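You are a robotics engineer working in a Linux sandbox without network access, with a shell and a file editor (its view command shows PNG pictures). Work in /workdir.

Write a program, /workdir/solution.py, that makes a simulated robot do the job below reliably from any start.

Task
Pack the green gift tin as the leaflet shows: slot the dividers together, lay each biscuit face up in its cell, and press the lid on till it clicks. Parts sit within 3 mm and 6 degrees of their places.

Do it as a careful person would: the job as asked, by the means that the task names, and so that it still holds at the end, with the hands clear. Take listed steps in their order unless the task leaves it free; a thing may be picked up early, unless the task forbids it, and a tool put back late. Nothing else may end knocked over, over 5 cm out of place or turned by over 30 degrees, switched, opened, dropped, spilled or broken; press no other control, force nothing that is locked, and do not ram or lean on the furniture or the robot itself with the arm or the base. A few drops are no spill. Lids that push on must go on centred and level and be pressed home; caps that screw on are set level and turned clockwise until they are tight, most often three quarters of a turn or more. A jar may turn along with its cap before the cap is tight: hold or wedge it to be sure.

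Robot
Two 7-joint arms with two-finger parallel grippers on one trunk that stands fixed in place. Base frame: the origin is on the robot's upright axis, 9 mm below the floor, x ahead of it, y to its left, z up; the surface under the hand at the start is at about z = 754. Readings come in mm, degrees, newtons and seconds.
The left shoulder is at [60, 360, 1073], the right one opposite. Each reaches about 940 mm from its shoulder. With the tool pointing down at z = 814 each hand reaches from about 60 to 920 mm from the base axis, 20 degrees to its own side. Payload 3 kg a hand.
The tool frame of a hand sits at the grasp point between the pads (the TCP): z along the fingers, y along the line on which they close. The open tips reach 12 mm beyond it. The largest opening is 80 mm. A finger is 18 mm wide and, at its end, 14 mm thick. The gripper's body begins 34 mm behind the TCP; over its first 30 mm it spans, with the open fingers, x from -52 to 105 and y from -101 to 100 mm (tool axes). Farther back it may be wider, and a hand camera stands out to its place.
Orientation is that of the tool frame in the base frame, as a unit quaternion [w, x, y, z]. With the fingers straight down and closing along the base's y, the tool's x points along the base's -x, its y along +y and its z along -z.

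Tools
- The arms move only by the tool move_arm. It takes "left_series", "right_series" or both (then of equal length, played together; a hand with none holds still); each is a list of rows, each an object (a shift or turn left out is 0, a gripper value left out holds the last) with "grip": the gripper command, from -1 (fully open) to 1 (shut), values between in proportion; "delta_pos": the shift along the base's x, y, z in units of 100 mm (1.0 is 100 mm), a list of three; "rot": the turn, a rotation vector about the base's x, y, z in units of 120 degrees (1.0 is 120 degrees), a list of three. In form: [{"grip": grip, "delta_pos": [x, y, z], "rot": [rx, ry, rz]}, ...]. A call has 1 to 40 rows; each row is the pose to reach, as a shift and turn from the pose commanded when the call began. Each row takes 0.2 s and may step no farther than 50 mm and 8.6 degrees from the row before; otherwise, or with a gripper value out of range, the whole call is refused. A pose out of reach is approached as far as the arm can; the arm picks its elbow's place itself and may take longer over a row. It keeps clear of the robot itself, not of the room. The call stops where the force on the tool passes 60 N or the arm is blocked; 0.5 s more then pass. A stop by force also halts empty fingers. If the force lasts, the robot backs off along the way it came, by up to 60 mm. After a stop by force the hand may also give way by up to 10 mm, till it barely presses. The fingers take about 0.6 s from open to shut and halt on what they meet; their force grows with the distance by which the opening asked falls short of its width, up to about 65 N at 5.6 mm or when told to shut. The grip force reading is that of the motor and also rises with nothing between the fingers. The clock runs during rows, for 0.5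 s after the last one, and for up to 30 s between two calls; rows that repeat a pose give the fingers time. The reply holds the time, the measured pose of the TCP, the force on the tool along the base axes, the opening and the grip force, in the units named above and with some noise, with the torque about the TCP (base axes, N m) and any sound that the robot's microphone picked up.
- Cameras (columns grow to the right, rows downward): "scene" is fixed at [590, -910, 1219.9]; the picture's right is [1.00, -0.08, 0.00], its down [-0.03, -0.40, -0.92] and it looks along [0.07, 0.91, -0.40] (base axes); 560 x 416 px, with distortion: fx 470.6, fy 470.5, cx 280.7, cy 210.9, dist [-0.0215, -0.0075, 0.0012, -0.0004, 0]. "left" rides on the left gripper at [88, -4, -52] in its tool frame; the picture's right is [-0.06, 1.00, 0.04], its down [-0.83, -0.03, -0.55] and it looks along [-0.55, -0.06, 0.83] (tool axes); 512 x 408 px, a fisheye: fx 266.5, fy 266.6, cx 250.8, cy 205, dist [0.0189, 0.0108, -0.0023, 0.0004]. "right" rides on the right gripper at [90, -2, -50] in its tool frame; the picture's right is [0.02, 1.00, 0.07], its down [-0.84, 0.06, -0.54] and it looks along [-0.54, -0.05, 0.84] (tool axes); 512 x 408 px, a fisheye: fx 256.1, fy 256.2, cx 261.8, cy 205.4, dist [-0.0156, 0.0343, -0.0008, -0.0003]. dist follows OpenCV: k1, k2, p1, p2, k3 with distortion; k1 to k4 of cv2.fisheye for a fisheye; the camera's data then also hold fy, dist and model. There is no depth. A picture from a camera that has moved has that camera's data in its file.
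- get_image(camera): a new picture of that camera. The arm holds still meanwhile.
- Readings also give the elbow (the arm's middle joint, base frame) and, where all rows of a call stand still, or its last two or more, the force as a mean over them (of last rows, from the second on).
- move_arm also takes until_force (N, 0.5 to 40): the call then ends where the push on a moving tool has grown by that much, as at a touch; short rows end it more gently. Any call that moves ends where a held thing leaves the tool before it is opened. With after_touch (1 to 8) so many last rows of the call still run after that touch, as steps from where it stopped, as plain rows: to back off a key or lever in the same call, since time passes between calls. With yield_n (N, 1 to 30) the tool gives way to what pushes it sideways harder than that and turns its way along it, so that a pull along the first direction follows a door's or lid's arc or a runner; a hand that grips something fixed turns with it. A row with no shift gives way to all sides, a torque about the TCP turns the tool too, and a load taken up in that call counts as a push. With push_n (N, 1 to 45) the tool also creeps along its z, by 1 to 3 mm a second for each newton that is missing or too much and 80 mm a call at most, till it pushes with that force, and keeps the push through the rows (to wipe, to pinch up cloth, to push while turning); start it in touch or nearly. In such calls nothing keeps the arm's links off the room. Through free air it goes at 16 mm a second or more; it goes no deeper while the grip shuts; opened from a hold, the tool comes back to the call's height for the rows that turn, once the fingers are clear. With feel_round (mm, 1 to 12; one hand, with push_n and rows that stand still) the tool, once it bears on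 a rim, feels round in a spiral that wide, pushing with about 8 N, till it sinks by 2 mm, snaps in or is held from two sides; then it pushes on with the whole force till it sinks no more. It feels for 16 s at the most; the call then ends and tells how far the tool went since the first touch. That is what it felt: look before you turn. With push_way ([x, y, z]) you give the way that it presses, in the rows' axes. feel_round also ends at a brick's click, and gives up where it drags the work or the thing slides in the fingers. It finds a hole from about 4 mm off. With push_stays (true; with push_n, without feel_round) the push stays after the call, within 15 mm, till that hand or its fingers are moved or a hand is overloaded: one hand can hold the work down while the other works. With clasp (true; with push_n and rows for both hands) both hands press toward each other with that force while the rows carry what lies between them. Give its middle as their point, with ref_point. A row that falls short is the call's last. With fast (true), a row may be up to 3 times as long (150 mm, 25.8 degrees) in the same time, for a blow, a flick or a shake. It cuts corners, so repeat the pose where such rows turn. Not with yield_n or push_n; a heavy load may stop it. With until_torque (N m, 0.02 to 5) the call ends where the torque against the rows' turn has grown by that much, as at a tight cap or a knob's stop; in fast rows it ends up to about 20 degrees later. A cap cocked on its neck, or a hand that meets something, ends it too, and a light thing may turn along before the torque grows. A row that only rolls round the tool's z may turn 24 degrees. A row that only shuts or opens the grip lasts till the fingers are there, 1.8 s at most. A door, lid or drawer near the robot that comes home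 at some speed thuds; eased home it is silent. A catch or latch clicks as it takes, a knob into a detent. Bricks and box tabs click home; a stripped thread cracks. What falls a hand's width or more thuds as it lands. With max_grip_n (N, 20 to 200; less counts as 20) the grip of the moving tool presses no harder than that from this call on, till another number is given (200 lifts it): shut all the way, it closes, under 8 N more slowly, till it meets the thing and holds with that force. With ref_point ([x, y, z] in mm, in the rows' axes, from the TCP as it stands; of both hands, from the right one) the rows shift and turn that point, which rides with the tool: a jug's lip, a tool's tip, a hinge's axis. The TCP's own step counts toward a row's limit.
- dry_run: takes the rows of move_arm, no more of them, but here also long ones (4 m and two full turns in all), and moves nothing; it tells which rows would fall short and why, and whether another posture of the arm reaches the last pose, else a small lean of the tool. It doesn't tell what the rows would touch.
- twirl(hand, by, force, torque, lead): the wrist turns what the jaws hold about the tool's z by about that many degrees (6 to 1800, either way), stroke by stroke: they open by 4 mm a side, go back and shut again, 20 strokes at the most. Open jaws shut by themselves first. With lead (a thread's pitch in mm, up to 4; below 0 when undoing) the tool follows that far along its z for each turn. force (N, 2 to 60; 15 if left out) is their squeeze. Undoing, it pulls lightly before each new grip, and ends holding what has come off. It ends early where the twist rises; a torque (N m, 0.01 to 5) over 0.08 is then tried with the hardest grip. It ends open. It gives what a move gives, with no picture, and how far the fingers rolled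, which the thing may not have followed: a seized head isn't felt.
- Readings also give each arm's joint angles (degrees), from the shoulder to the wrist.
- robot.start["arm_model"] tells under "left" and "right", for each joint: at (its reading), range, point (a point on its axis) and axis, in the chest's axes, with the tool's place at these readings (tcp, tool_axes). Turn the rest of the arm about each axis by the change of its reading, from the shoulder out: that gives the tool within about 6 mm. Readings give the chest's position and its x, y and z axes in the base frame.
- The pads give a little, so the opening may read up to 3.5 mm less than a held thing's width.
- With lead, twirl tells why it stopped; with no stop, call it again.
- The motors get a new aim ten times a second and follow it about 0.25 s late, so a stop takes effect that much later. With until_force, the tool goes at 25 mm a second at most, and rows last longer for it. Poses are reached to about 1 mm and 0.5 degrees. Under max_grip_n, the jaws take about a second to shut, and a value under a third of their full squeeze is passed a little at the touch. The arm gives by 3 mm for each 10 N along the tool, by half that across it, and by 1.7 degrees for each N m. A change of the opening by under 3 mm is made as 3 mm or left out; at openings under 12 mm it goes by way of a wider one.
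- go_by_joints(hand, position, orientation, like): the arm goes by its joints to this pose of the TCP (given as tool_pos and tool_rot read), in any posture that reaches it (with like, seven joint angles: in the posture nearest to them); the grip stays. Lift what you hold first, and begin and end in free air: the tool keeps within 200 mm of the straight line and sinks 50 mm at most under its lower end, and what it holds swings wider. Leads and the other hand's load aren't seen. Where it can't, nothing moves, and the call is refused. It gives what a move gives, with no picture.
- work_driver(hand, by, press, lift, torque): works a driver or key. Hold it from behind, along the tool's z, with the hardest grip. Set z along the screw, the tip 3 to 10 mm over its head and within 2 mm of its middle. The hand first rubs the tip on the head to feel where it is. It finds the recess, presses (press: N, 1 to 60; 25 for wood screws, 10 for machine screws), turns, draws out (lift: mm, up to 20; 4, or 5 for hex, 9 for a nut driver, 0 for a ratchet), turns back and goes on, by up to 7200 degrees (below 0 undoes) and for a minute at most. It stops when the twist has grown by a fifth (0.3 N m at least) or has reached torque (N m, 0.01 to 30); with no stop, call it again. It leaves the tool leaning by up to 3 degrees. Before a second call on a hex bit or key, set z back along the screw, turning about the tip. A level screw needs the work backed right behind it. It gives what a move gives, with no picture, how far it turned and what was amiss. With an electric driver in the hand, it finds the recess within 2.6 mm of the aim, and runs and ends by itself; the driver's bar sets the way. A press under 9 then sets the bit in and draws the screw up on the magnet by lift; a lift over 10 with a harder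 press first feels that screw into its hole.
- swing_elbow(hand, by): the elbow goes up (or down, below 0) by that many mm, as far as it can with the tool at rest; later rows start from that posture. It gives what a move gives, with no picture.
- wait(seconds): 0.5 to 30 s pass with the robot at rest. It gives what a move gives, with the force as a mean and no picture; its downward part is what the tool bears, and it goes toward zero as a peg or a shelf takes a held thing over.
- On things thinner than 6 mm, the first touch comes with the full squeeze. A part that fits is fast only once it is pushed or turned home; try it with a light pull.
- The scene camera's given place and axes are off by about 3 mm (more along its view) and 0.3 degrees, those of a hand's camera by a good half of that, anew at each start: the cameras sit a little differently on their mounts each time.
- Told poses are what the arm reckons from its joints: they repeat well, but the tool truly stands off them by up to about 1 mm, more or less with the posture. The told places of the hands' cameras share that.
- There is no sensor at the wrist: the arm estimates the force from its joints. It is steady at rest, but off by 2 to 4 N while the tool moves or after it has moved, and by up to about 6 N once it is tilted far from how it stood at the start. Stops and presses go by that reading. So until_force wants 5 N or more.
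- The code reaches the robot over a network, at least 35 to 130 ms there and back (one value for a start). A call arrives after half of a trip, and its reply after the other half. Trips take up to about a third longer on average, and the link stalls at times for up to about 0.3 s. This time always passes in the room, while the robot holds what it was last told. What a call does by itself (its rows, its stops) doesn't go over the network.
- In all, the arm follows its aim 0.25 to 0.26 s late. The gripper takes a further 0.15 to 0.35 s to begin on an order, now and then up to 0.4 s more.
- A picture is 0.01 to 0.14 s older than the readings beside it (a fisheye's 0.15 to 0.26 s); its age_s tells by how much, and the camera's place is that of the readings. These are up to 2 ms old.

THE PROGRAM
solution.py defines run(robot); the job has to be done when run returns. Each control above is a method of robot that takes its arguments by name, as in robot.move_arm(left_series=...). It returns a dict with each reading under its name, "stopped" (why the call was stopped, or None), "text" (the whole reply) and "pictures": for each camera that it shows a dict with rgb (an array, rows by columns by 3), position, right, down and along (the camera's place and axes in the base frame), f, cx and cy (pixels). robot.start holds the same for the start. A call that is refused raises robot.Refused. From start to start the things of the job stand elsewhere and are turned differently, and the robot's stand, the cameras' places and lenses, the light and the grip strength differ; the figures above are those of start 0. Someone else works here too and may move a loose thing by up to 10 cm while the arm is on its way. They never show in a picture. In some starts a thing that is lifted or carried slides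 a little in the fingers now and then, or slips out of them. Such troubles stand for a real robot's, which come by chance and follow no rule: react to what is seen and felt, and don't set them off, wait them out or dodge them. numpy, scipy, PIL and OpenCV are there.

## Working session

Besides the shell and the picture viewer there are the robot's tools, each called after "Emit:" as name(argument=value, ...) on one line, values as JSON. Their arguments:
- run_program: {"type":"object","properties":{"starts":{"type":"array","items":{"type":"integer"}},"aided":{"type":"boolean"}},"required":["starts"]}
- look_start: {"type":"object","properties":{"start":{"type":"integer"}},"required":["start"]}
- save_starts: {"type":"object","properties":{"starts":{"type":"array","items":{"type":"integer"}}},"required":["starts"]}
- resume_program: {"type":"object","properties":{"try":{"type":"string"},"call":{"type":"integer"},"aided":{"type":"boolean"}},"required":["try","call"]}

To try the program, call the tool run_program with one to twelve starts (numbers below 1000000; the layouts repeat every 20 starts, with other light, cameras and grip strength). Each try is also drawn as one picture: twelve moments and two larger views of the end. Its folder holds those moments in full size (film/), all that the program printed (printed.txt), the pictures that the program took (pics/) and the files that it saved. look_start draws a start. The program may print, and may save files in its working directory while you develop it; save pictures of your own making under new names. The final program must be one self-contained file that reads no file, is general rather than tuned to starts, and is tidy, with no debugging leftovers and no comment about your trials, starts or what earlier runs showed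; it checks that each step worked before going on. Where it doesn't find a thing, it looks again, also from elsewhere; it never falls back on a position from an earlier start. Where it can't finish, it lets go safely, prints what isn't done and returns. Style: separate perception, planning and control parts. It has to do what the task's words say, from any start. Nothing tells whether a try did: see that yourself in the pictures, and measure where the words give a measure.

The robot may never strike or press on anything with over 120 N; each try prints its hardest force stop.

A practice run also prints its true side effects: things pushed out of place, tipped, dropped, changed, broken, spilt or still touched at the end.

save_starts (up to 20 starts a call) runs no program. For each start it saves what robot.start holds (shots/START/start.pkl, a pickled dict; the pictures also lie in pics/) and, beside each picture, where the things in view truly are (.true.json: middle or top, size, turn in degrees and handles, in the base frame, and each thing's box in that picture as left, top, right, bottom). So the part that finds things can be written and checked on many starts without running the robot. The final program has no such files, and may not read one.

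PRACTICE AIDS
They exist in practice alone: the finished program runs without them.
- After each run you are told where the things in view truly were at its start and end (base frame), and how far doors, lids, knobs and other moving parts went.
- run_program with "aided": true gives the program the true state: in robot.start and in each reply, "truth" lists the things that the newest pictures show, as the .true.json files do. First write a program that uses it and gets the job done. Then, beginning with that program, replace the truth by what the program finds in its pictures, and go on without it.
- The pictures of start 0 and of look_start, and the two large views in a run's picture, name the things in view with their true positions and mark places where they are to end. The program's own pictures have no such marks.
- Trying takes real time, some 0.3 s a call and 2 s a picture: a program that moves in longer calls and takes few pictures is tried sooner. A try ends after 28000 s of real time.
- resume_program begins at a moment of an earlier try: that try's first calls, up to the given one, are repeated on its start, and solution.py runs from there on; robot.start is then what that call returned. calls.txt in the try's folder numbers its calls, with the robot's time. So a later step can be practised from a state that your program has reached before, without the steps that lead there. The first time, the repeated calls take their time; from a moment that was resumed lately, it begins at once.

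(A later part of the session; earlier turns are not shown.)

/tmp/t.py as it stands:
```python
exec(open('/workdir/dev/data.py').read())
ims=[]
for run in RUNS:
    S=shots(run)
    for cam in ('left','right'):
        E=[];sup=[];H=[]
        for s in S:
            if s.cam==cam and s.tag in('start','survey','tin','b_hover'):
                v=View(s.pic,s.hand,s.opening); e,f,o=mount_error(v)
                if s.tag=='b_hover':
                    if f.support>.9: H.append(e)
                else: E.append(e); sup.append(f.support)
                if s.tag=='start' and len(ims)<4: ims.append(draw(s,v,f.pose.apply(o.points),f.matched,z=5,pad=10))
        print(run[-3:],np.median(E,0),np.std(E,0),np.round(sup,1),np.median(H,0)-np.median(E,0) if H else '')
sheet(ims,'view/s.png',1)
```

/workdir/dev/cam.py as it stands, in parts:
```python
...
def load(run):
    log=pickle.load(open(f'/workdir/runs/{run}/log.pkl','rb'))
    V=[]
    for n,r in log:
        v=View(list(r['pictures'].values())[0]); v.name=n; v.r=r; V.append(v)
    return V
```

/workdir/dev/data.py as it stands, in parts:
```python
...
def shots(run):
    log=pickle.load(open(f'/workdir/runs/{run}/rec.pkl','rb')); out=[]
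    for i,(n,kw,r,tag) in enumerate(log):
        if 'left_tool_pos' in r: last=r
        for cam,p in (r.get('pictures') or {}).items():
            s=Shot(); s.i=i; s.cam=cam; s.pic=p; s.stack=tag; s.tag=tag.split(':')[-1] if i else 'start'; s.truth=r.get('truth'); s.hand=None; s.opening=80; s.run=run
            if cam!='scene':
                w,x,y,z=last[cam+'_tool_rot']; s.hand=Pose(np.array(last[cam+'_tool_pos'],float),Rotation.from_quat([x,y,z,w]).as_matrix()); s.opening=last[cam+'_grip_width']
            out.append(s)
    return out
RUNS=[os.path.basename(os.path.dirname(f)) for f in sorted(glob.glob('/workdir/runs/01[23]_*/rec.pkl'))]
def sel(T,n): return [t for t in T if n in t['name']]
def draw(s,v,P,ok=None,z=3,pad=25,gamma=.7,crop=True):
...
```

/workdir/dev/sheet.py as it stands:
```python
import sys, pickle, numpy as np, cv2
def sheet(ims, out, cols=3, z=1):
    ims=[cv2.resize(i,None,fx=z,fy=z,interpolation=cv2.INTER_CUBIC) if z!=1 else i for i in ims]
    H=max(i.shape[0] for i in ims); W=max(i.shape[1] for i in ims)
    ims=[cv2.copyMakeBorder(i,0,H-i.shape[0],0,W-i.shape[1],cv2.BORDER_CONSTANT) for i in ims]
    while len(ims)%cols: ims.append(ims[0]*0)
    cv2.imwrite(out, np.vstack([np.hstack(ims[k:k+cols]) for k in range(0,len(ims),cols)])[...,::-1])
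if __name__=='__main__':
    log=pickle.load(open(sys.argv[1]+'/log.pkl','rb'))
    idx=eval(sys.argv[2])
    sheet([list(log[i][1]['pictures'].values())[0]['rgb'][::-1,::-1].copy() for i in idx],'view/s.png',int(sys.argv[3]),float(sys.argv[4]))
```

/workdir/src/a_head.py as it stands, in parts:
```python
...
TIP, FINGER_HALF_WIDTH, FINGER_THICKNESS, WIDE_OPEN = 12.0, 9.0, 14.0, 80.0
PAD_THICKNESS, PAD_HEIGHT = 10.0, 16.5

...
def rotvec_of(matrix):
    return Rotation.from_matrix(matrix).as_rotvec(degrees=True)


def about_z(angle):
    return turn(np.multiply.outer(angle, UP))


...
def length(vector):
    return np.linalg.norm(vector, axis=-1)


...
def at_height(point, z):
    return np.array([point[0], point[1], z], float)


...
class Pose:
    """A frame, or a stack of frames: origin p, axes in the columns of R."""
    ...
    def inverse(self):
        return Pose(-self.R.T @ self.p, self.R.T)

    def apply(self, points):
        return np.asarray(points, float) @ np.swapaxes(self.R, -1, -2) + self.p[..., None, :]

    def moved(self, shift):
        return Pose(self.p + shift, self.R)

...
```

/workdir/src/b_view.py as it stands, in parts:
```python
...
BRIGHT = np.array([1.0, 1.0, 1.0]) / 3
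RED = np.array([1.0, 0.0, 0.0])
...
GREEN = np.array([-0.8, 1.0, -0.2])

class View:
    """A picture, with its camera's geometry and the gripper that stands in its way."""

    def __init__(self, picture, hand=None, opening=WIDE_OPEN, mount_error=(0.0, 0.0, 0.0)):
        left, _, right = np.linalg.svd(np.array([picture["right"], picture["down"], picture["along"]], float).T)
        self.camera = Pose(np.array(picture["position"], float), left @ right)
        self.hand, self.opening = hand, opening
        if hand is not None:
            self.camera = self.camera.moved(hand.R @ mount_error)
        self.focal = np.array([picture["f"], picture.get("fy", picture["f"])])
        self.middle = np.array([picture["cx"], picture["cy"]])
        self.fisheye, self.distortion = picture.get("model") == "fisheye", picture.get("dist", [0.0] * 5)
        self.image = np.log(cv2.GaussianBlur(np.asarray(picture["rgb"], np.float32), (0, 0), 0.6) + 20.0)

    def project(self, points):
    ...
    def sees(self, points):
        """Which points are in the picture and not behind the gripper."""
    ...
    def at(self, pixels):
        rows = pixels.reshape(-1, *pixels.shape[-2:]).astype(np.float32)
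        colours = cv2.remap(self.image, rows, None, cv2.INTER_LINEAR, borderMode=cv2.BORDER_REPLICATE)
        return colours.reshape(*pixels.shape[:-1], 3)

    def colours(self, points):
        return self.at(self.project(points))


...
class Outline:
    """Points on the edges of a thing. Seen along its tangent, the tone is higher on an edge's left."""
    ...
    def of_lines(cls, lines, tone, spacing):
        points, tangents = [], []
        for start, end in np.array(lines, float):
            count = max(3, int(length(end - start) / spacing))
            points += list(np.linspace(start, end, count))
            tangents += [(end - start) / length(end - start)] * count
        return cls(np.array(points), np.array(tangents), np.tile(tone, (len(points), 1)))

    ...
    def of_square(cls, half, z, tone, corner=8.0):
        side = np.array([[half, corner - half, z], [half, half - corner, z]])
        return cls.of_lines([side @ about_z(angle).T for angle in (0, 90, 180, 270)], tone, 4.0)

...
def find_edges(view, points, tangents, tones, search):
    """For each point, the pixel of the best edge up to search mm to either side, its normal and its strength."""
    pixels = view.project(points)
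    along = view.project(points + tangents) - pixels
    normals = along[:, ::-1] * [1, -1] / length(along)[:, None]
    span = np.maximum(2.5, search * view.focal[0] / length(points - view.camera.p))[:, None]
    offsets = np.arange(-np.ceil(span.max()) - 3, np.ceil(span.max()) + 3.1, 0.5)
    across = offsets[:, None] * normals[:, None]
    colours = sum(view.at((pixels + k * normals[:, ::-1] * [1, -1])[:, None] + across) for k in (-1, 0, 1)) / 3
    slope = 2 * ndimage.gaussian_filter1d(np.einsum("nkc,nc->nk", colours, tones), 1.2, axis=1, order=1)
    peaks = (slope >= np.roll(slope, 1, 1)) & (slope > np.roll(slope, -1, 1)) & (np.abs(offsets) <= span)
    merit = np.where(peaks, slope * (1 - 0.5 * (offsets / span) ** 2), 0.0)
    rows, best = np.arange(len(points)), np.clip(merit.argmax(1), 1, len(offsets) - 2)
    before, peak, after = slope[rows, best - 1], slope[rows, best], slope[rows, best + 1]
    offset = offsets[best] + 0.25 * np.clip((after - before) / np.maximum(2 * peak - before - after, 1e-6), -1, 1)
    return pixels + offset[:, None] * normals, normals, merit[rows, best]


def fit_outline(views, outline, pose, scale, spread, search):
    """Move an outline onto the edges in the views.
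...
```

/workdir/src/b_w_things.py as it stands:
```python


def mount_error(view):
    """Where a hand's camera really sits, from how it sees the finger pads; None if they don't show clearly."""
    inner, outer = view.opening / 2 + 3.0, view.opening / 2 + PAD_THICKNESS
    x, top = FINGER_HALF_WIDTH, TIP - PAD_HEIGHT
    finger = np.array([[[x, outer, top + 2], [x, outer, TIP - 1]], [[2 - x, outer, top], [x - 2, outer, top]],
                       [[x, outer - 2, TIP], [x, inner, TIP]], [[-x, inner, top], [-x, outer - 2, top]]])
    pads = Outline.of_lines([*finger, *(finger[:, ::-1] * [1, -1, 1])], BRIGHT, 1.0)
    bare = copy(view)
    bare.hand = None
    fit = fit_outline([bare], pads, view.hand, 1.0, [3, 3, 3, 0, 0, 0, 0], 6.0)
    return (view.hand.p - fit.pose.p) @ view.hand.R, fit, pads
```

View /workdir/view/s.png

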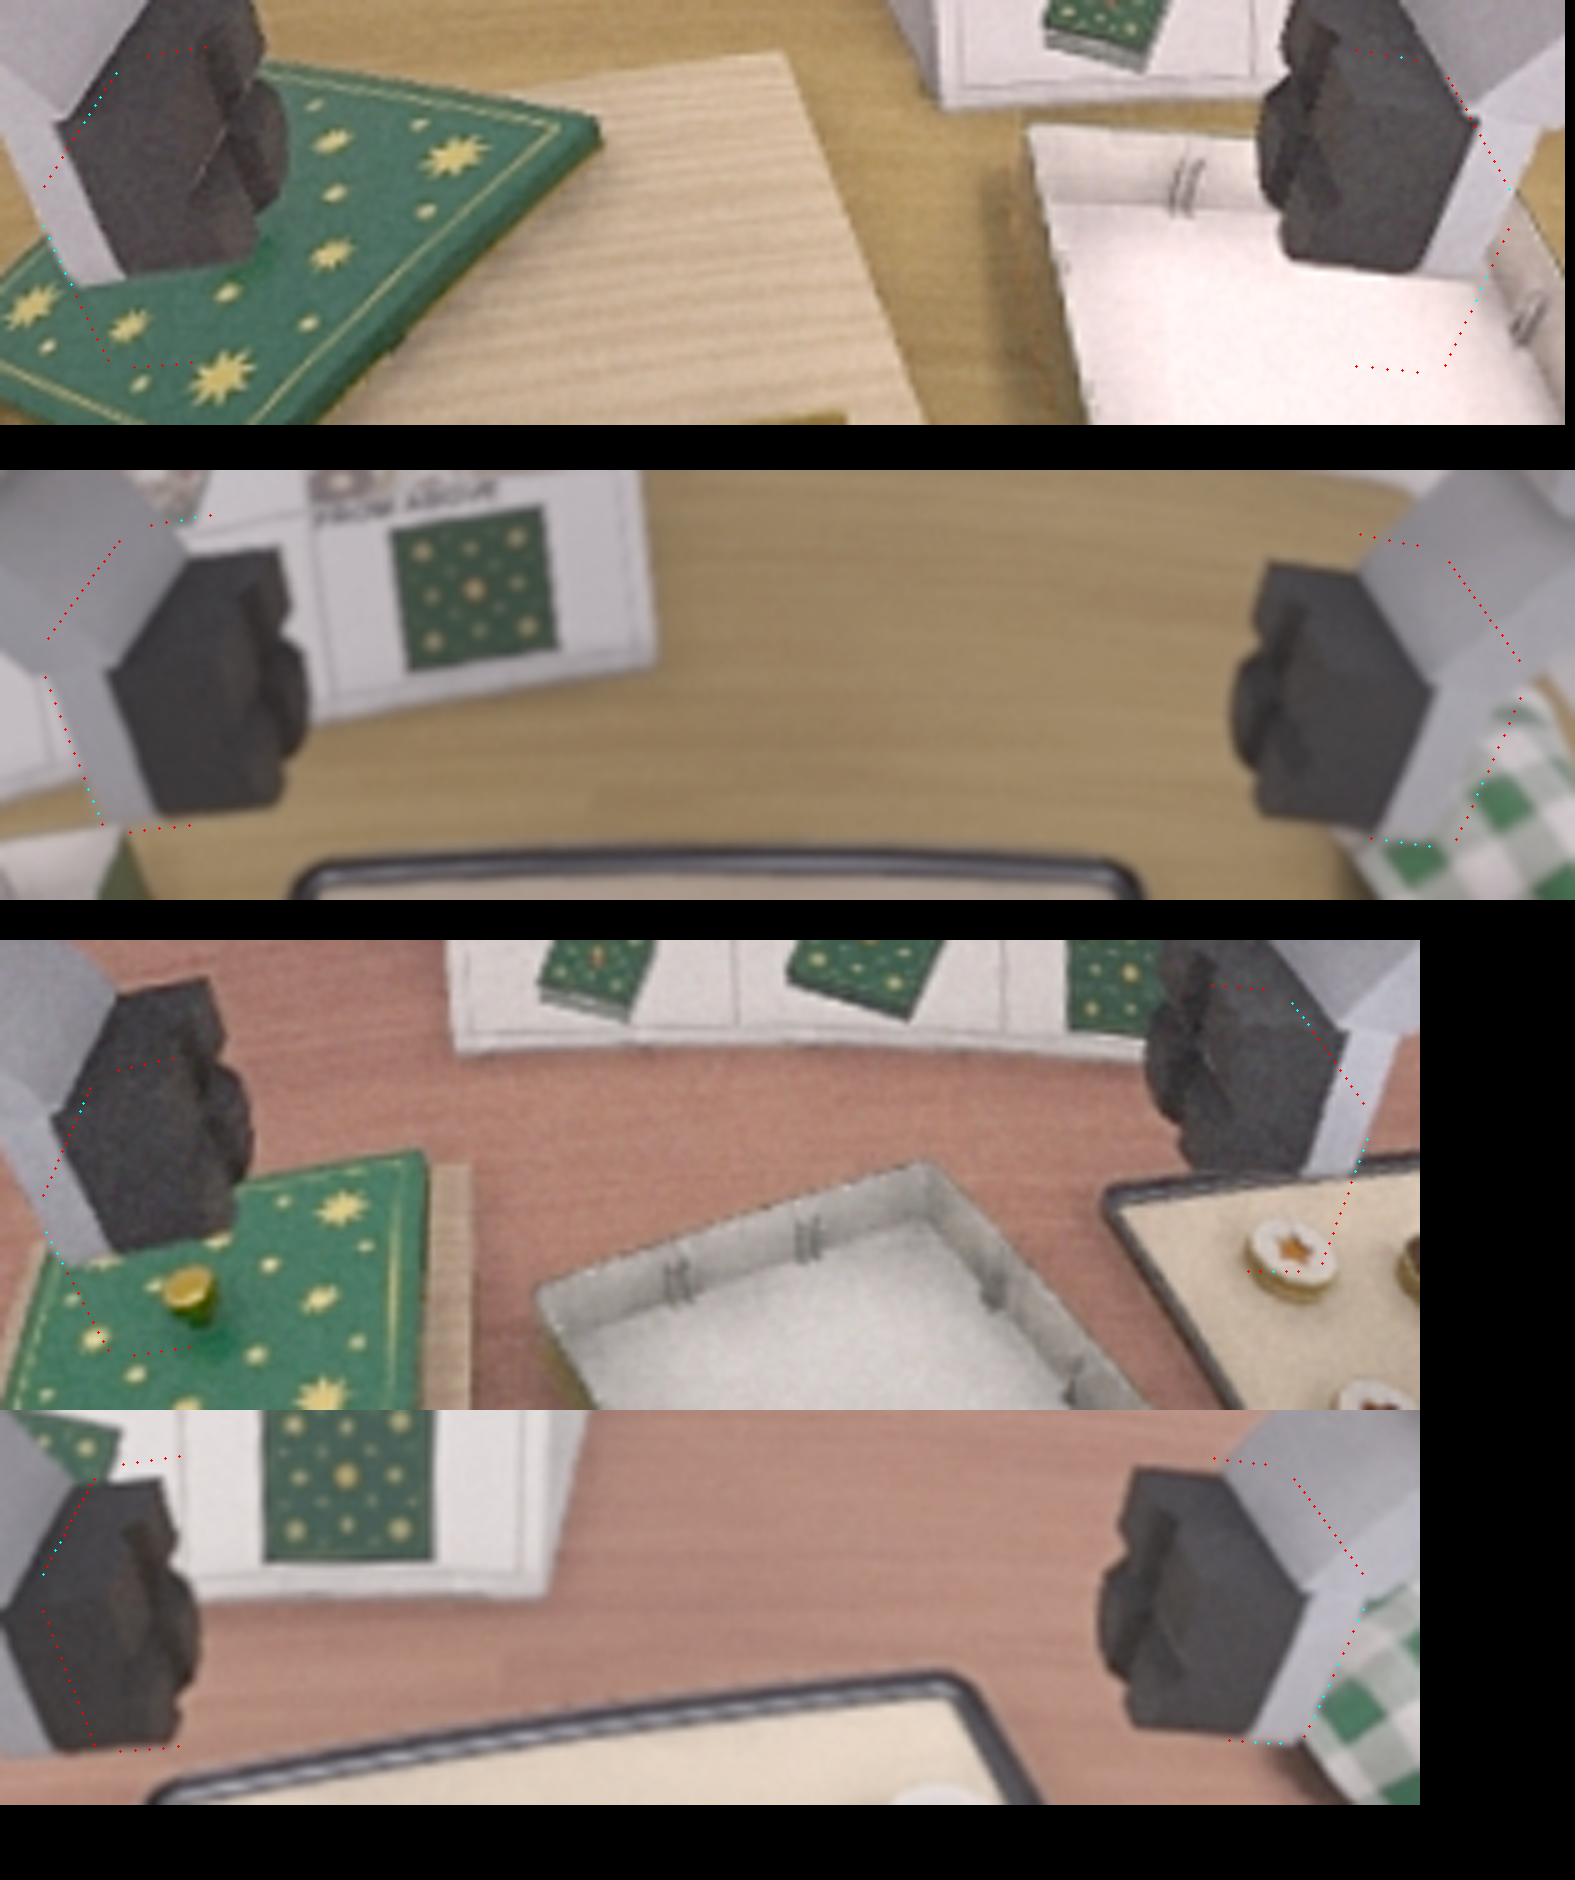

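```bash
cd /workdir && python - <<'E'
p='src/b_w_things.py'; s=open(p).read()
s=s.replace("[*finger, *(finger[:, ::-1] * [1, -1, 1])]","[*finger[:, ::-1], *(finger * [1, -1, 1])]")
open(p,'w').write(s)
E
sed -i 's/len(ims)<4/len(ims)<2/; s/z=5,pad=10/z=4,pad=10/' /tmp/t.py; python /tmp/t.py
```

```text
100 [ 1.76  0.72 -1.75] [0.26 0.13 0.28] [0.7 0.7 0.7 0.7 0.8] 
100 [-0.04 -0.55 -0.38] [0.5  0.16 0.22] [0.9 0.8 0.8 0.8 0.8] 
101 [ 0.65 -0.29 -1.84] [0.06 0.26 0.15] [0.9 0.8 0.8 0.8 0.8] 
101 [ 1.17 -0.42 -2.7 ] [0.19 0.06 0.14] [0.7 0.7 0.8 0.8 0.8] 
102 [-1.11  0.47 -1.34] [0.25 0.17 0.16] [0.8 0.8 0.8 0.7 0.8] 
102 [ 3.48 -0.64  0.75] [0.2  0.07 0.67] [0.8 0.8 0.8 0.7 0.8] 
103 [-0.93  1.42 -3.53] [0.19 0.21 0.07] [0.7 0.8 0.8 0.8 0.8] 
103 [-2.28 -1.11  0.88] [0.21 0.2  0.21] [0.9 0.9 0.9 0.8 0.9] 
104 [ 1.48  0.68 -2.54] [0.28 0.18 0.26] [0.8 0.8 0.9 0.8 0.8] 
104 [ 2.41  0.18 -3.36] [0.37 0.17 0.31] [0.9 0.8 0.8 0.9 0.9] 
105 [ 0.36 -0.47 -2.84] [0.06 0.17 0.21] [0.8 0.9 0.8 0.8 0.8] 
105 [ 2.52  0.69 -0.96] [0.17 0.12 0.16] [0.8 0.8 0.8 0.8 0.8] 
107 [ 1.07  0.74 -2.26] [0.27 0.13 0.1 ] [0.8 0.8 0.8 0.8 0.8] 
107 [ 1.09 -3.01 -0.81] [0.4  0.16 0.34] [0.8 0.8 0.8 0.8 0.8] 
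108 [ 1.55  0.09 -1.59] [0.15 0.19 0.18] [0.9 0.8 0.8 0.9 0.8] 
108 [-0.29 -1.67 -3.71] [0.09 0.18 0.22] [0.8 0.9 0.8 0.8 0.8] 
109 [-0.36 -1.01 -2.16] [0.13 0.14 0.09] [0.8 0.8 0.8 0.8 0.8] 
109 [ 1.09 -1.   -3.32] [0.09 0.28 0.16] [0.8 0.8 0.8 0.8 0.8] 
110 [ 2.92 -0.05 -2.46] [0.31 0.11 0.2 ] [0.8 0.8 0.8 0.8 0.9] 
110 [ 3.45 -0.34 -5.39] [0.73 0.15 0.32] [0.9 0.8 0.8 0.7 0.8] 
111 [-0.56  0.38 -3.14] [0.38 0.09 0.17] [0.9 0.8 0.9 0.8 0.8] 
111 [-0.27  0.11  0.3 ] [0.44 0.19 0.43] [0.8 0.8 0.8 0.8 0.8] 
112 [-0.19 -1.29 -3.27] [0.1  0.22 0.11] [0.8 0.8 0.8 0.8 0.8] 
112 [ 1.12 -0.98  0.01] [0.27 0.04 0.27] [0.9 0.9 0.9 0.8 0.8] 
113 [-0.41 -0.19 -1.46] [0.11 0.15 0.14] [0.8 0.8 0.8 0.9 0.9] 
113 [ 0.41  0.27 -0.85] [0.11 0.06 0.11] [0.8 0.8 0.8 0.8 0.8] 
114 [ 1.69  1.56 -3.25] [0.13 0.15 0.11] [0.9 0.8 0.9 0.8 0.9] 
114 [ 2.82 -0.23 -5.  ] [0.15 0.12 0.21] [0.8 0.7 0.8 0.8 0.8] 
115 [ 2.47 -1.15 -2.71] [0.17 0.07 0.17] [0.9 0.9 0.8 0.8 0.9] 
115 [-1.42 -0.03 -0.22] [0.15 0.32 0.26] [0.8 0.9 0.8 0.8 0.8] 
116 [ 0.83  2.58 -1.21] [0.33 0.14 0.13] [0.9 0.9 0.9 0.8 0.8] 
116 [-1.66  0.4   2.53] [0.27 0.13 0.18] [0.9 0.8 0.8 0.7 0.8] 
117 [ 3.87 -1.27 -5.09] [0.18 0.12 0.2 ] [0.8 0.8 0.8 0.8 0.7] 
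117 [ 0.29 -2.37 -0.93] [0.18 0.06 0.24] [0.8 0.7 0.8 0.7 0.8] 
119 [ 1.2   1.02 -1.22] [0.15 0.18 0.25] [0.9 0.9 0.8 0.8 0.8] 
119 [-0.2   0.24 -2.8 ] [0.32 0.19 0.19] [0.8 0.8 0.8 0.8 0.9] 
```

View /workdir/view/s.png

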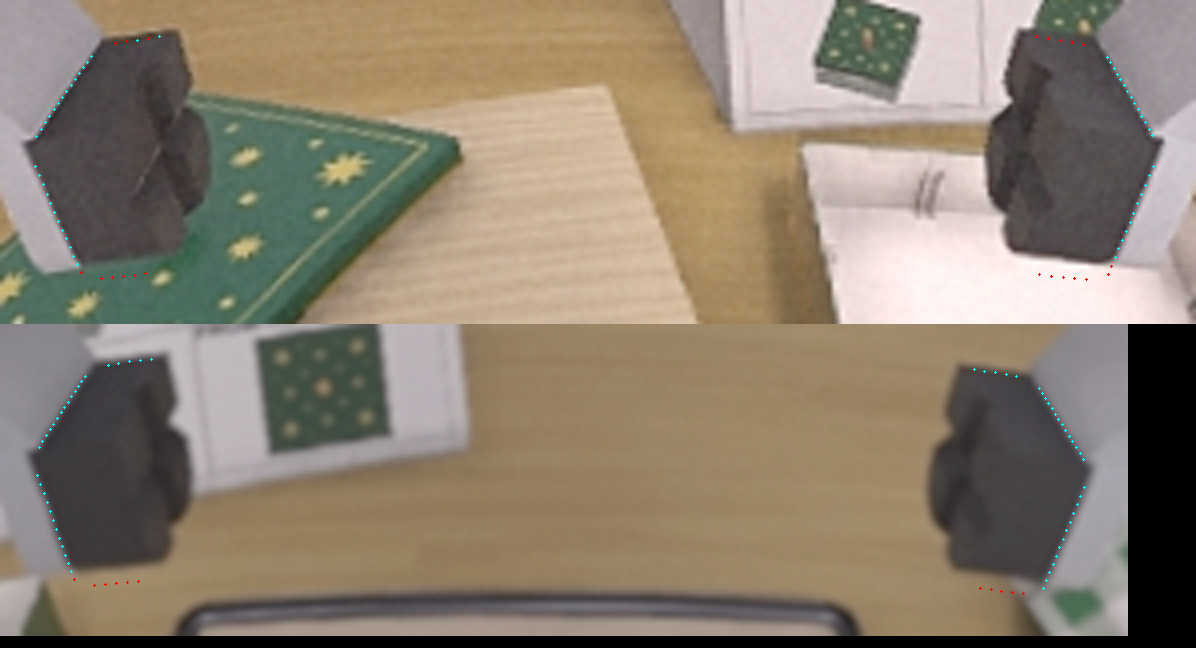

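```bash
cd /workdir && python - <<'E'
p='src/b_view.py'; s=open(p).read()
s=s.replace("""np.log(cv2.GaussianBlur(np.asarray(picture["rgb"], np.float32), (0, 0), 0.6) + 20.0)""","""cv2.GaussianBlur(np.asarray(picture["rgb"], np.float32), (0, 0), 0.6) + 15.0""")
s=s.replace("        return self.at(self.project(points))","        return np.log(self.at(self.project(points)))")
s=s.replace("""    slope = 2 * ndimage.gaussian_filter1d(np.einsum("nkc,nc->nk", colours, tones), 1.2, axis=1, order=1)""","""    profiles = np.einsum("nkc,nc->nk", colours, tones / colours.mean(1))
    slope = 2 * ndimage.gaussian_filter1d(profiles, 1.2, axis=1, order=1)""")
open(p,'w').write(s)
E
cat > /tmp/t.py <<'E'
exec(open('/workdir/dev/data.py').read())
def pads(w,g):
    a0,a1,b0,b1,tip,top=g; h=w/2
    f=np.array([[[9,h+a1,8.5],[9,h+a0,-3.5]],[[7,h+b0,-5.5],[-7,h+b1,-5.5]],[[9,h+3,tip],[9,h+8,tip]],[[-9,h+8,top],[-9,h+3,top]]])
    o=[Outline.of_lines([l],BRIGHT,length(l[1]-l[0])/8.5) for l in [*f,*(f[:,::-1]*[1,-1,1])]]
    return sum(o[1:],o[0])
g=np.array([10,10,10,10,10.5,-5.])
V=[]
for run in RUNS:
    S=shots(run)
    for cam in ('left','right'):
        vs=[]
        for s in S:
            if s.cam==cam and s.tag in('start','survey','tin'):
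                v=View(s.pic); v.camera=s.hand.inverse()*v.camera; v.w=s.opening; vs.append(v)
        V.append(vs)
I=Pose(np.zeros(3),np.eye(3))
for it in range(2):
    D=[];X=[]
    for vs in V:
        o=pads(80,g); f=fit_outline(vs,o,I,1,[3,3,3,0,0,0,0],6); X.append(f.pose.p)
        D.append([find_edges(v,f.pose.apply(o.points),o.tangents,o.tones,2.) for v in vs])
    def res(x):
        P=pads(80,x[:6]).points; X=x[6:].reshape(-1,3)
        return np.concatenate([np.sum((v.project(P+t)-e[0])*e[1],1)*(e[2]>.05) for vs,d,t in zip(V,D,X) for v,e in zip(vs,d)]+[np.tile(X.mean(0),3000)])
    r=least_squares(res,np.concatenate([g,np.ravel(X)]),loss='soft_l1',f_scale=.3,max_nfev=8); g=r.x[:6]; print(g,np.median(np.abs(r.fun[:-9000])),r.x[6:].reshape(-1,3).std(0),r.x[6:].reshape(-1,3).mean(0))
print(np.mean([np.std([fit_outline([v],pads(80,g),I,1,[3,3,3,0,0,0,0],6).pose.p for v in vs],0) for vs in V],0))
print([[v.w for v in vs] for vs in V[:6]])
E
time python /tmp/t.py
```

```text
[ 9.75  9.62  7.05  7.03 11.28 -3.69] 0.33775742990068547 [1.48 1.04 1.64] [0.03 0.15 0.01]
[ 9.77  9.67  7.15  6.73 11.32 -3.69] 0.36078846235560286 [1.48 1.04 1.63] [0.   0.15 0.01]
[0.23 0.15 0.21]
[[79.9, 79.9, 79.9, 79.9, 79.9], [79.9, 79.9, 79.9, 79.9, 79.9], [79.9, 79.9, 79.9, 79.9, 79.9], [79.9, 79.9, 79.9, 79.9, 79.9], [80.0, 80.0, 80.0, 80.0, 80.0], [80.0, 80.0, 80.0, 80.0, 80.0]]
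real	0m14.659s
user	0m16.267s
sys	0m0.743s
```

```bash
cd /workdir && python - <<'E'
s=open('/tmp/t.py').read()
s=s.replace("[[9,h+a1,8.5],[9,h+a0,-3.5]],[[7,h+b0,-5.5],[-7,h+b1,-5.5]],[[9,h+3,tip],[9,h+8,tip]],[[-9,h+8,top],[-9,h+3,top]]","[[9,h+a1,10],[9,h+a0,0]],[[7,h+a0,b0],[-7,h+a0,b1]],[[9,h+3,tip],[9,h+8,tip]],[[-9,h+8,top],[-9,h+3,top]]")
s=s.replace("g=np.array([10,10,10,10,10.5,-5.])","g=np.array([9.7,9.7,-2.5,-2.5,11.3,-3.7])")
s+="""
for k in range(8): print(k,np.round(np.median(r.fun[:-9000].reshape(-1,8,8)[:,k],0),2),np.round(r.fun[:-9000].reshape(-1,8,8)[:,k].std(),2))
"""
open('/tmp/t.py','w').write(s)
E
python /tmp/t.py | grep -v 79.9
```

```text
[ 9.77  9.64 -2.99 -2.8  11.33 -3.68] 0.3342555862957121 [1.5  1.06 1.68] [-0.    0.14 -0.  ]
[ 9.77  9.63 -2.94 -2.81 11.33 -3.68] 0.33368710736033824 [1.5  1.06 1.68] [-0.    0.14  0.  ]
[0.23 0.15 0.21]
0 [ 0.01 -0.12 -0.14 -0.14 -0.16 -0.11 -0.11 -0.13] 0.5
1 [-0.26  0.08  0.01  0.01 -0.02 -0.05 -0.03 -0.03] 0.52
2 [ 0.04  0.01  0.    0.   -0.04 -0.08 -0.1  -0.06] 0.99
3 [ 0.01 -0.    0.    0.    0.04  0.08  0.13  0.15] 0.74
4 [0.13 0.1  0.09 0.04 0.07 0.06 0.03 0.18] 0.55
5 [-0.05 -0.02  0.01  0.05  0.08  0.11  0.17 -0.18] 0.56
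6 [0.   0.   0.   0.   0.02 0.03 0.1  0.21] 1.04
7 [ 0.1   0.06  0.01 -0.03 -0.06 -0.09 -0.14 -0.14] 0.76
```

```bash
cd /workdir && python - <<'E'
s=open('/tmp/t.py').read()
s=s[:s.index('for it in range(2)')]
s+="""
g=np.array([9.75,9.65,-2.9,-2.9,11.3,-3.7]); o=pads(80,g)
for vs in V[:14]:
    f=fit_outline(vs,o,I,1,[3,3,3,0,0,0,0],6); P=f.pose.apply(o.points); R=[]
    for v in vs:
        e=find_edges(v,P,o.tangents,o.tones,1.); R.append(np.median(np.sum((v.project(P)-e[0])*e[1],1).reshape(8,8),1))
    print(np.round(np.mean(R,0),1),np.round(np.std(R,0),1),np.std([v.camera.p for v in vs],0),np.std([rotvec_of(v.camera.R@vs[0].camera.R.T) for v in vs],0))
print(s.pic['right'].tolist(),s.pic['dist'].tolist())
"""
open('/tmp/t2.py','w').write(s)
E
python /tmp/t2.py
```

```text
[-0.  -0.1 -0.1  0.3  0.1  0.3  0.4 -0.5] [0.3 0.5 0.3 0.3 0.6 0.6 0.6 0.4] [0.33 0.11 0.17] [0.05 0.08 0.04]
[ 0.3 -0.   0.3  1.1  0.   0.1  0.1  0.1] [0.8 0.4 0.7 2.2 0.7 0.5 1.  0.4] [0.52 0.18 0.27] [0.06 0.05 0.03]
[-0.1  0.   0.6 -0.3 -0.   0.1  0.3  0.3] [0.5 0.6 0.6 0.4 0.5 0.4 1.3 0.2] [0.09 0.19 0.12] [0.04 0.03 0.02]
[-0.4  0.3  0.1  1.3 -0.  -0.   0.6 -0. ] [0.3 0.2 0.3 2.  0.3 0.3 0.3 0.3] [0.18 0.19 0.16] [0.09 0.05 0.06]
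[-0.  -0.   0.2  0.2  0.   0.2  0.1 -0.1] [0.2 0.2 0.5 0.3 0.7 0.6 0.2 0.2] [0.28 0.16 0.13] [0.04 0.04 0.04]
[ 0.1  0.4 -0.8  0.1  0.3  0.2  0.9  0.2] [0.2 1.2 0.8 1.4 0.3 1.2 2.4 1.3] [0.23 0.1  0.62] [0.06 0.04 0.05]
[-0.  -0.   1.8 -0.5 -0.   0.2 -0.2 -0.1] [0.3 0.5 1.8 0.3 0.7 0.3 0.4 1.2] [0.24 0.15 0.08] [0.09 0.05 0.04]
[ 0.1  0.1 -0.5  0.2  0.3 -0.2  0.3 -0.1] [0.5 0.3 0.4 0.4 0.5 0.6 0.4 0.5] [0.14 0.19 0.21] [0.04 0.06 0.04]
[-0.1 -0.1  0.3 -0.1 -0.   0.1 -0.2  0.4] [0.5 0.6 0.6 0.4 0.6 0.5 0.6 0.7] [0.28 0.21 0.25] [0.06 0.02 0.04]
[-0.3  0.1  0.2  0.4  0.1  0.2  0.5  0.2] [0.4 0.6 0.2 0.5 0.7 0.6 0.2 0.2] [0.32 0.21 0.38] [0.08 0.06 0.06]
[ 0.   0.   0.1  0.2 -0.   0.   0.2  0.1] [0.2 0.5 0.4 0.4 0.4 0.5 0.7 0.4] [0.09 0.19 0.25] [0.05 0.06 0.05]
[ 0.   0.  -0.1  0.2  0.  -0.2  0.1  0. ] [0.5 0.3 0.6 0.4 0.3 0.4 0.6 0.5] [0.2  0.12 0.18] [0.03 0.03 0.02]
[-0.4  0.2  0.   0.4  0.1 -0.2  0.1 -0.3] [0.6 0.2 0.7 0.4 0.2 0.3 0.4 0.3] [0.29 0.16 0.14] [0.07 0.04 0.03]
[-0.   0.1 -0.6  0.2  0.1 -0.1 -0.  -0.1] [0.3 0.7 0.8 0.7 0.8 0.5 0.7 0.7] [0.31 0.15 0.3 ] [0.03 0.08 0.02]
[0.0217, 0.9995, 0.0248] [0.0032, 0.0291, 0.0007, -0.0009]
```

```bash
cd /workdir && cat > /tmp/t3.py <<'E'
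exec(open('/workdir/dev/data.py').read())
for run in RUNS[1:3]:
    log=pickle.load(open(f'/workdir/runs/{run}/rec.pkl','rb')); S={s.i:s for s in shots(run) if s.cam=='left'}
    mount=S[0].hand.inverse()*View(S[0].pic).camera; cmd=S[0].hand.p.copy()
    for i,(n,kw,r,tag) in enumerate(log[:100]):
        if 'left_series' in kw: cmd=cmd+np.array(kw['left_series'][-1]['delta_pos'])*100; t=r['time_s']
        if i in S and i: print(i,S[i].tag,S[i].hand.p-cmd,(View(S[i].pic).camera*mount.inverse()).p-cmd)
print(log[3][2]['text'][:600], list(log[3][2].keys()))
E
python /tmp/t3.py
```

```text
3 survey [-0.11  0.2  -0.01] [-0.32 -0.03 -0.03]
14 tin [-0.4  -0.08 -0.08] [-0.2   0.18 -0.26]
16 tin [ 0.07  0.11 -0.09] [ 0.17 -0.02 -0.14]
18 tin [-0.02 -0.6  -0.19] [-0.33 -0.48 -0.62]
21 card_side [ 0.12  0.13 -0.2 ] [ 0.04  0.15 -0.41]
23 card_hover [-0.18  0.03  0.2 ] [-0.1   0.17 -0.16]
26 card_grip [-0.18  0.03 -0.1 ] [-0.43  0.18 -0.14]
29 card_over [-0.4  -0.15  0.41] [-0.15 -0.2  -0.11]
48 card_done [-0.52  0.16 -0.5 ] [-0.67  0.28 -0.6 ]
50 card_side [-0.27  0.9   0.09] [-0.1   0.66  0.1 ]
52 card_hover [ 0.53 -0.2  -0.21] [ 0.53  0.08 -0.55]
59 card_grip [0.19 0.16 0.11] [ 0.19  0.2  -0.13]
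62 card_over [-0.09 -0.16  0.02] [-0.52 -0.35 -0.33]
86 card_done [-0.46  0.06  0.12] [-0.42  0.11  0.03]
88 card_side [ 0.48  0.69 -0.29] [ 0.46  0.64 -0.28]
90 card_hover [ 0.18 -0.51  0.01] [ 0.29 -0.07 -0.34]
94 card_grip [-0.24  0.15  0.53] [-0.2   0.39  0.31]
97 card_over [0.29 0.19 0.24] [0.43 0.72 0.09]
3 survey [-0.51  0.4   0.19] [-0.09  0.86 -0.29]
14 tin [-0.28 -0.01  0.25] [-0.38  0.13  0.17]
16 tin [-0.21 -0.23  0.17] [-0.09  0.22  0.05]
18 tin [-0.45  0.35  0.1 ] [-0.34  0.31  0.29]
21 card_side [ 0.07  0.41 -0.11] [-0.04  0.47 -0.26]
23 card_hover [ 0.17 -0.19  0.09] [ 0.26 -0.25 -0.19]
26 card_grip [ 0.27 -0.19 -0.01] [ 0.17  0.05 -0.08]
29 card_over [ 0.08 -0.4  -0.01] [-0.06 -0.35 -0.45]
49 card_done [-0.41  0.29  0.19] [-0.49  0.6   0.57]
51 card_side [ 0.01 -0.06  0.18] [-0.52  0.07  0.03]
53 card_hover [-0.19 -0.36  0.78] [ 0.01 -0.21  0.27]
60 card_grip [ 0.41 -0.4   0.26] [0.4  0.1  0.31]
63 card_over [ 0.4  -0.39 -0.34] [ 0.37 -0.32 -0.41]
83 card_done [-0.21  0.32  0.36] [-0.5   0.14  0.48]
85 card_side [ 0.41  0.38 -0.15] [ 0.38  0.14 -0.46]
87 card_hover [0.51 0.48 0.95] [0.4  0.63 0.28]
91 card_grip [0.57 0.04 0.35] [0.51 0.18 0.37]
94 card_over [ 0.06 -0.07  0.05] [ 0.36 -0.21 -0.31]
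taken ['stopped', 'text', 'taken', 'truth', 'pictures']
```

```bash
cd /workdir && python - <<'E'
p='src/b_view.py'; s=open(p).read()
a=s.index('class View'); b=s.index('        self.focal')
s=s[:a]+'''def camera_pose(picture):
    left, _, right = np.linalg.svd(np.array([picture["right"], picture["down"], picture["along"]], float).T)
    return Pose(np.array(picture["position"], float), left @ right)


class View:
    """A picture, with its camera's geometry and the gripper that stands in its way."""

    def __init__(self, picture, mount=None, mount_error=(0.0, 0.0, 0.0), opening=WIDE_OPEN):
        self.camera, self.hand, self.opening = camera_pose(picture), None, opening
        if mount is not None:
            self.hand = self.camera * mount.inverse()
            self.camera = self.hand * mount.moved(mount_error)
'''+s[b:]
open(p,'w').write(s)
open('src/b_w_things.py','w').write('''

def find_mount_error(view):
    """How far a hand's camera sits from its told place, by how it sees the finger pads; None if unclear."""
    x, y = FINGER_HALF_WIDTH, view.opening / 2 + PAD_THICKNESS
    pad = np.array([[[x, y, PAD_END - 1], [x, y, PAD_START + 3]], [[x - 3, y, PAD_START], [2 - x, y, PAD_START]],
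                    [[x, y - 6, PAD_END], [x, y - 2, PAD_END]]])
    bare = copy(view)
    bare.hand = None
    fit = fit_outline([bare], Outline.of_lines([*pad, *(pad[:, ::-1] * [1, -1, 1])], BRIGHT, 1.0),
                      view.hand, 1.0, [3, 3, 3, 0, 0, 0, 0], 7.0)
    return (view.hand.p - fit.pose.p) @ view.hand.R if fit.support > 0.85 else None
''')
p='src/a_head.py'; s=open(p).read()
s=s.replace("PAD_THICKNESS, PAD_HEIGHT = 10.0, 16.5","PAD_THICKNESS, PAD_START, PAD_END = 9.7, -2.9, 11.3")
open(p,'w').write(s)
p='dev/data.py'; s=open(p).read()
s=s.replace("    return out\n","""    for cam in ('left','right'):
        ss=[s for s in out if s.cam==cam]; mount=ss[0].hand.inverse()*camera_pose(ss[0].pic)
        E=[find_mount_error(View(s.pic,mount,opening=s.opening)) for s in ss[:5] if s.opening>75]; E=[e for e in E if e is not None]
        for s in ss: s.mount=mount; s.err=np.median(E,0); s.errs=E
    return out
def V(s): return View(s.pic,s.mount,s.err,s.opening) if s.cam!='scene' else View(s.pic)
def tin_truth(s):
    t=sel(s.truth,'green gift')
    if not t: return None,None
    t=t[0]; sc=t['size'][0]/194; z=(t['centre'][2]+20*sc+t['foot_top_z'][0]+40*sc+t['foot_top_z'][1])/3
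    return Pose(at_height(t['centre'],z),about_z(t['yaw'])),sc
""")
open(p,'w').write(s)
E
cat > /tmp/t.py <<'E'
exec(open('/workdir/dev/data.py').read())
O={'red':Outline.of_square(95.5,0,RED),'green':Outline.of_square(95.5,0,-GREEN),'mix':Outline.of_square(95.5,0,np.array([.8,-.7,.6])),'two':Outline.of_square(95.5,0,RED)+Outline.of_square(97,0,-RED)}
A={k:[] for k in O}; B={k:[] for k in O}; EE=[]
for run in RUNS:
    S=shots(run)
    for cam in ('left','right'):
        ss=[s for s in S if s.cam==cam and s.tag=='tin']; vs=[V(s) for s in ss]; T,sc=tin_truth(ss[0]); EE.append([len(ss[0].errs),*np.std(ss[0].errs,0)])
        for k,o in O.items():
            f=fit_outline(vs,o,T,sc,[5,5,5,0,0,3,3],4); A[k].append([*(f.pose.p-T.p),100*(f.scale/sc-1),f.support])
            B[k].append([fit_outline([v],o,f.pose,f.scale,[5,5,5,0,0,3,0],3).pose.p-f.pose.p for v in vs])
print(np.mean(EE,0),np.min(EE,0))
for k in O:
    a=np.array(A[k]); print(k,a.mean(0),a.std(0),'L-R',(a[::2]-a[1::2]).mean(0),(a[::2]-a[1::2]).std(0)); print('   ',np.mean(B[k],0).ravel(),np.std(B[k],0).ravel())
E
time python /tmp/t.py
```

```text
[5.   0.03 0.01 0.02] [5.   0.01 0.   0.01]
red [-0.16 -0.09 -4.55  0.48  0.92] [0.52 0.55 0.93 0.47 0.09] L-R [-0.31  0.1   0.32  0.06 -0.04] [0.62 0.64 1.17 0.65 0.08]
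    [-0.15 -0.22 -0.7   0.25  0.05  0.13 -0.13  0.08  0.1 ] [0.64 0.32 0.57 0.37 0.2  0.2  0.3  0.29 0.22]
green [ 1.73 -0.12 -2.25 -0.25  0.05] [8.07 0.82 8.29 0.4  0.1 ] L-R [-2.45  0.06  2.85  0.15 -0.02] [ 9.76  1.11 11.49  0.51  0.12]
    [ 0.04 -0.02 -0.03 -0.02  0.02 -0.05  0.18  0.04 -0.01] [0.25 0.27 0.1  0.5  0.09 0.49 1.25 0.25 0.26]
mix [-0.17 -0.09 -4.5   0.49  0.94] [0.52 0.55 0.93 0.47 0.07] L-R [-0.33  0.09  0.32  0.07 -0.03] [0.61 0.64 1.17 0.65 0.06]
    [-0.06 -0.21 -0.7   0.26  0.06  0.13 -0.13  0.08  0.1 ] [0.41 0.3  0.51 0.38 0.2  0.21 0.3  0.28 0.21]
two [-0.06 -0.04 -3.93  0.56  0.85] [0.49 0.54 0.89 0.52 0.08] L-R [-0.29  0.13  0.34  0.07 -0.03] [0.58 0.68 1.22 0.74 0.09]
    [-0.05 -0.26 -0.14  0.23  0.13  0.01 -0.09 -0.04  0.03] [0.62 0.39 0.71 0.36 0.22 0.29 0.26 0.19 0.22]
real	0m15.800s
user	0m15.571s
sys	0m0.312s
```

```bash
cd /workdir && cat > /tmp/t2.py <<'E'
exec(open('/workdir/dev/data.py').read())
S=shots(RUNS[3]); ims=[]
for s in [[s for s in S if s.tag=='tin'][1],[s for s in S if s.tag=='b_over'][3]]:
    T,sc=tin_truth(s); v=V(s); print(sel(s.truth,'green gift'),T.p,s.err)
    P=np.vstack([T.apply(sc*Outline.of_square(95.5,0,RED).points),T.apply(sc*Outline.of_square(97,-40,RED).points)])
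    ims.append(draw(s,v,P,v.sees(P),z=2,pad=10))
sheet(ims,'view/s.png',2)
E
python /tmp/t2.py
```

```text
[{'name': 'green gift tin', 'centre': [664.0, -46.0, 772.0], 'size': [195.0, 195.0, 40.0], 'yaw': 29.0, 'tilt': 0, 'foot_top_z': [751.0, 792.0]}] [664.   -46.   791.77] [-3.21 -1.12  2.97]
[{'name': 'green gift tin', 'centre': [665.0, -49.0, 772.0], 'size': [195.0, 195.0, 40.0], 'yaw': 30.0, 'tilt': 0, 'foot_top_z': [751.0, 792.0]}] [665.   -49.   791.77] [-3.21 -1.12  2.97]
```

View /workdir/view/s.png

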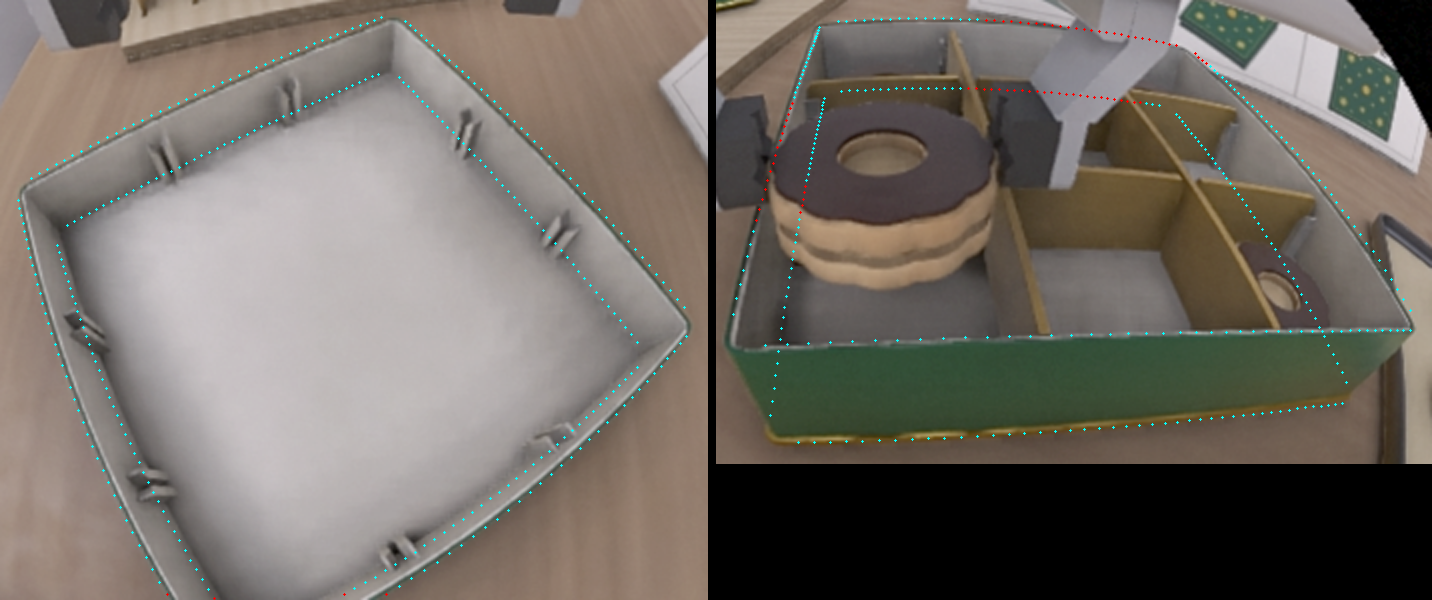

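```bash
cd /workdir && cat > /tmp/t.py <<'E'
exec(open('/workdir/dev/data.py').read())
o=Outline.of_square(95.5,0,np.array([.8,-.4,.6])); A={}; E=[]
for run in RUNS:
    S=shots(run); E+=[s.err for s in S if s.tag=='survey']
    for s in S:
        if s.cam!='scene' and s.tag in('survey','tin','card_over','card_done','b_over','b_done'):
            T,sc=tin_truth(s)
            if T is None: continue
            v=V(s); f=fit_outline([v],o,T,sc,[5,5,5,0,0,3,0],4)
            if f.support<.6 or f.seen.mean()<.7: continue
            h=v.camera.p[2]-T.p[2]; Ry=about_z(v.hand.yaw)
            A.setdefault((s.tag,round(h/60)*60,round(np.degrees(v.hand.R[2,0])/20)*20),[]).append([*((f.pose.p-T.p)@Ry),f.support,((T.p-v.camera.p)@Ry)[0]])
print(np.mean(E,0),np.std(E,0))
for k,a in sorted(A.items()): print(k,len(a),np.median(a,0),np.std(a,0))
E
time python /tmp/t.py
```

```text
[-0.03 -0.15  0.04] [1.53 1.09 1.74]
('b_done', 120, -20) 3 [-0.12 -0.14 -3.29  1.   93.35] [ 0.42  0.29  0.16  0.   10.3 ]
('b_done', 120, 0) 70 [ -0.26  -0.04  -3.85   0.99 109.82] [ 0.86  1.08  1.35  0.08 39.9 ]
('b_done', 120, 20) 2 [-0.85  0.67 -2.29  1.   41.43] [ 0.15  0.44  0.07  0.   33.6 ]
('b_done', 180, 20) 2 [-0.97 -0.4  -2.94  0.98 69.44] [ 0.66  0.67  0.11  0.02 32.51]
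('b_over', 60, 0) 17 [  0.13   0.48  -2.79   0.98 131.1 ] [ 0.58  0.89  1.01  0.09 24.72]
('b_over', 120, -20) 1 [ 0.9   0.14 -2.97  0.87 93.11] [0. 0. 0. 0. 0.]
('b_over', 120, 0) 22 [  0.23   0.48  -3.05   0.87 103.4 ] [ 0.72  0.79  0.6   0.07 33.93]
('card_done', 120, 0) 62 [-0.52 -0.11 -3.31  0.99 88.21] [0.57 0.79 0.82 0.05 5.  ]
('card_over', 60, 0) 27 [-0.35 -0.05 -2.52  0.98 87.62] [0.54 1.16 1.46 0.1  3.92]
('card_over', 120, 0) 27 [-0.04 -0.   -2.44  0.99 90.63] [0.73 0.77 0.86 0.05 4.88]
('survey', 360, 20) 35 [-2.12 -0.19 -2.93  0.92 98.85] [ 1.09  1.15  2.26  0.1  64.95]
('tin', 120, 0) 12 [ 0.04 -0.19 -3.78  1.   72.1 ] [ 0.63  0.4   0.39  0.   13.2 ]
('tin', 180, 0) 60 [-0.5  -0.24 -3.43  1.   71.73] [ 0.53  0.66  0.68  0.04 10.74]
('tin', 240, 0) 36 [ -0.73  -0.46  -3.71   0.98 109.74] [ 0.8   0.59  0.94  0.07 17.35]
real	0m12.061s
user	0m11.792s
sys	0m0.439s
```

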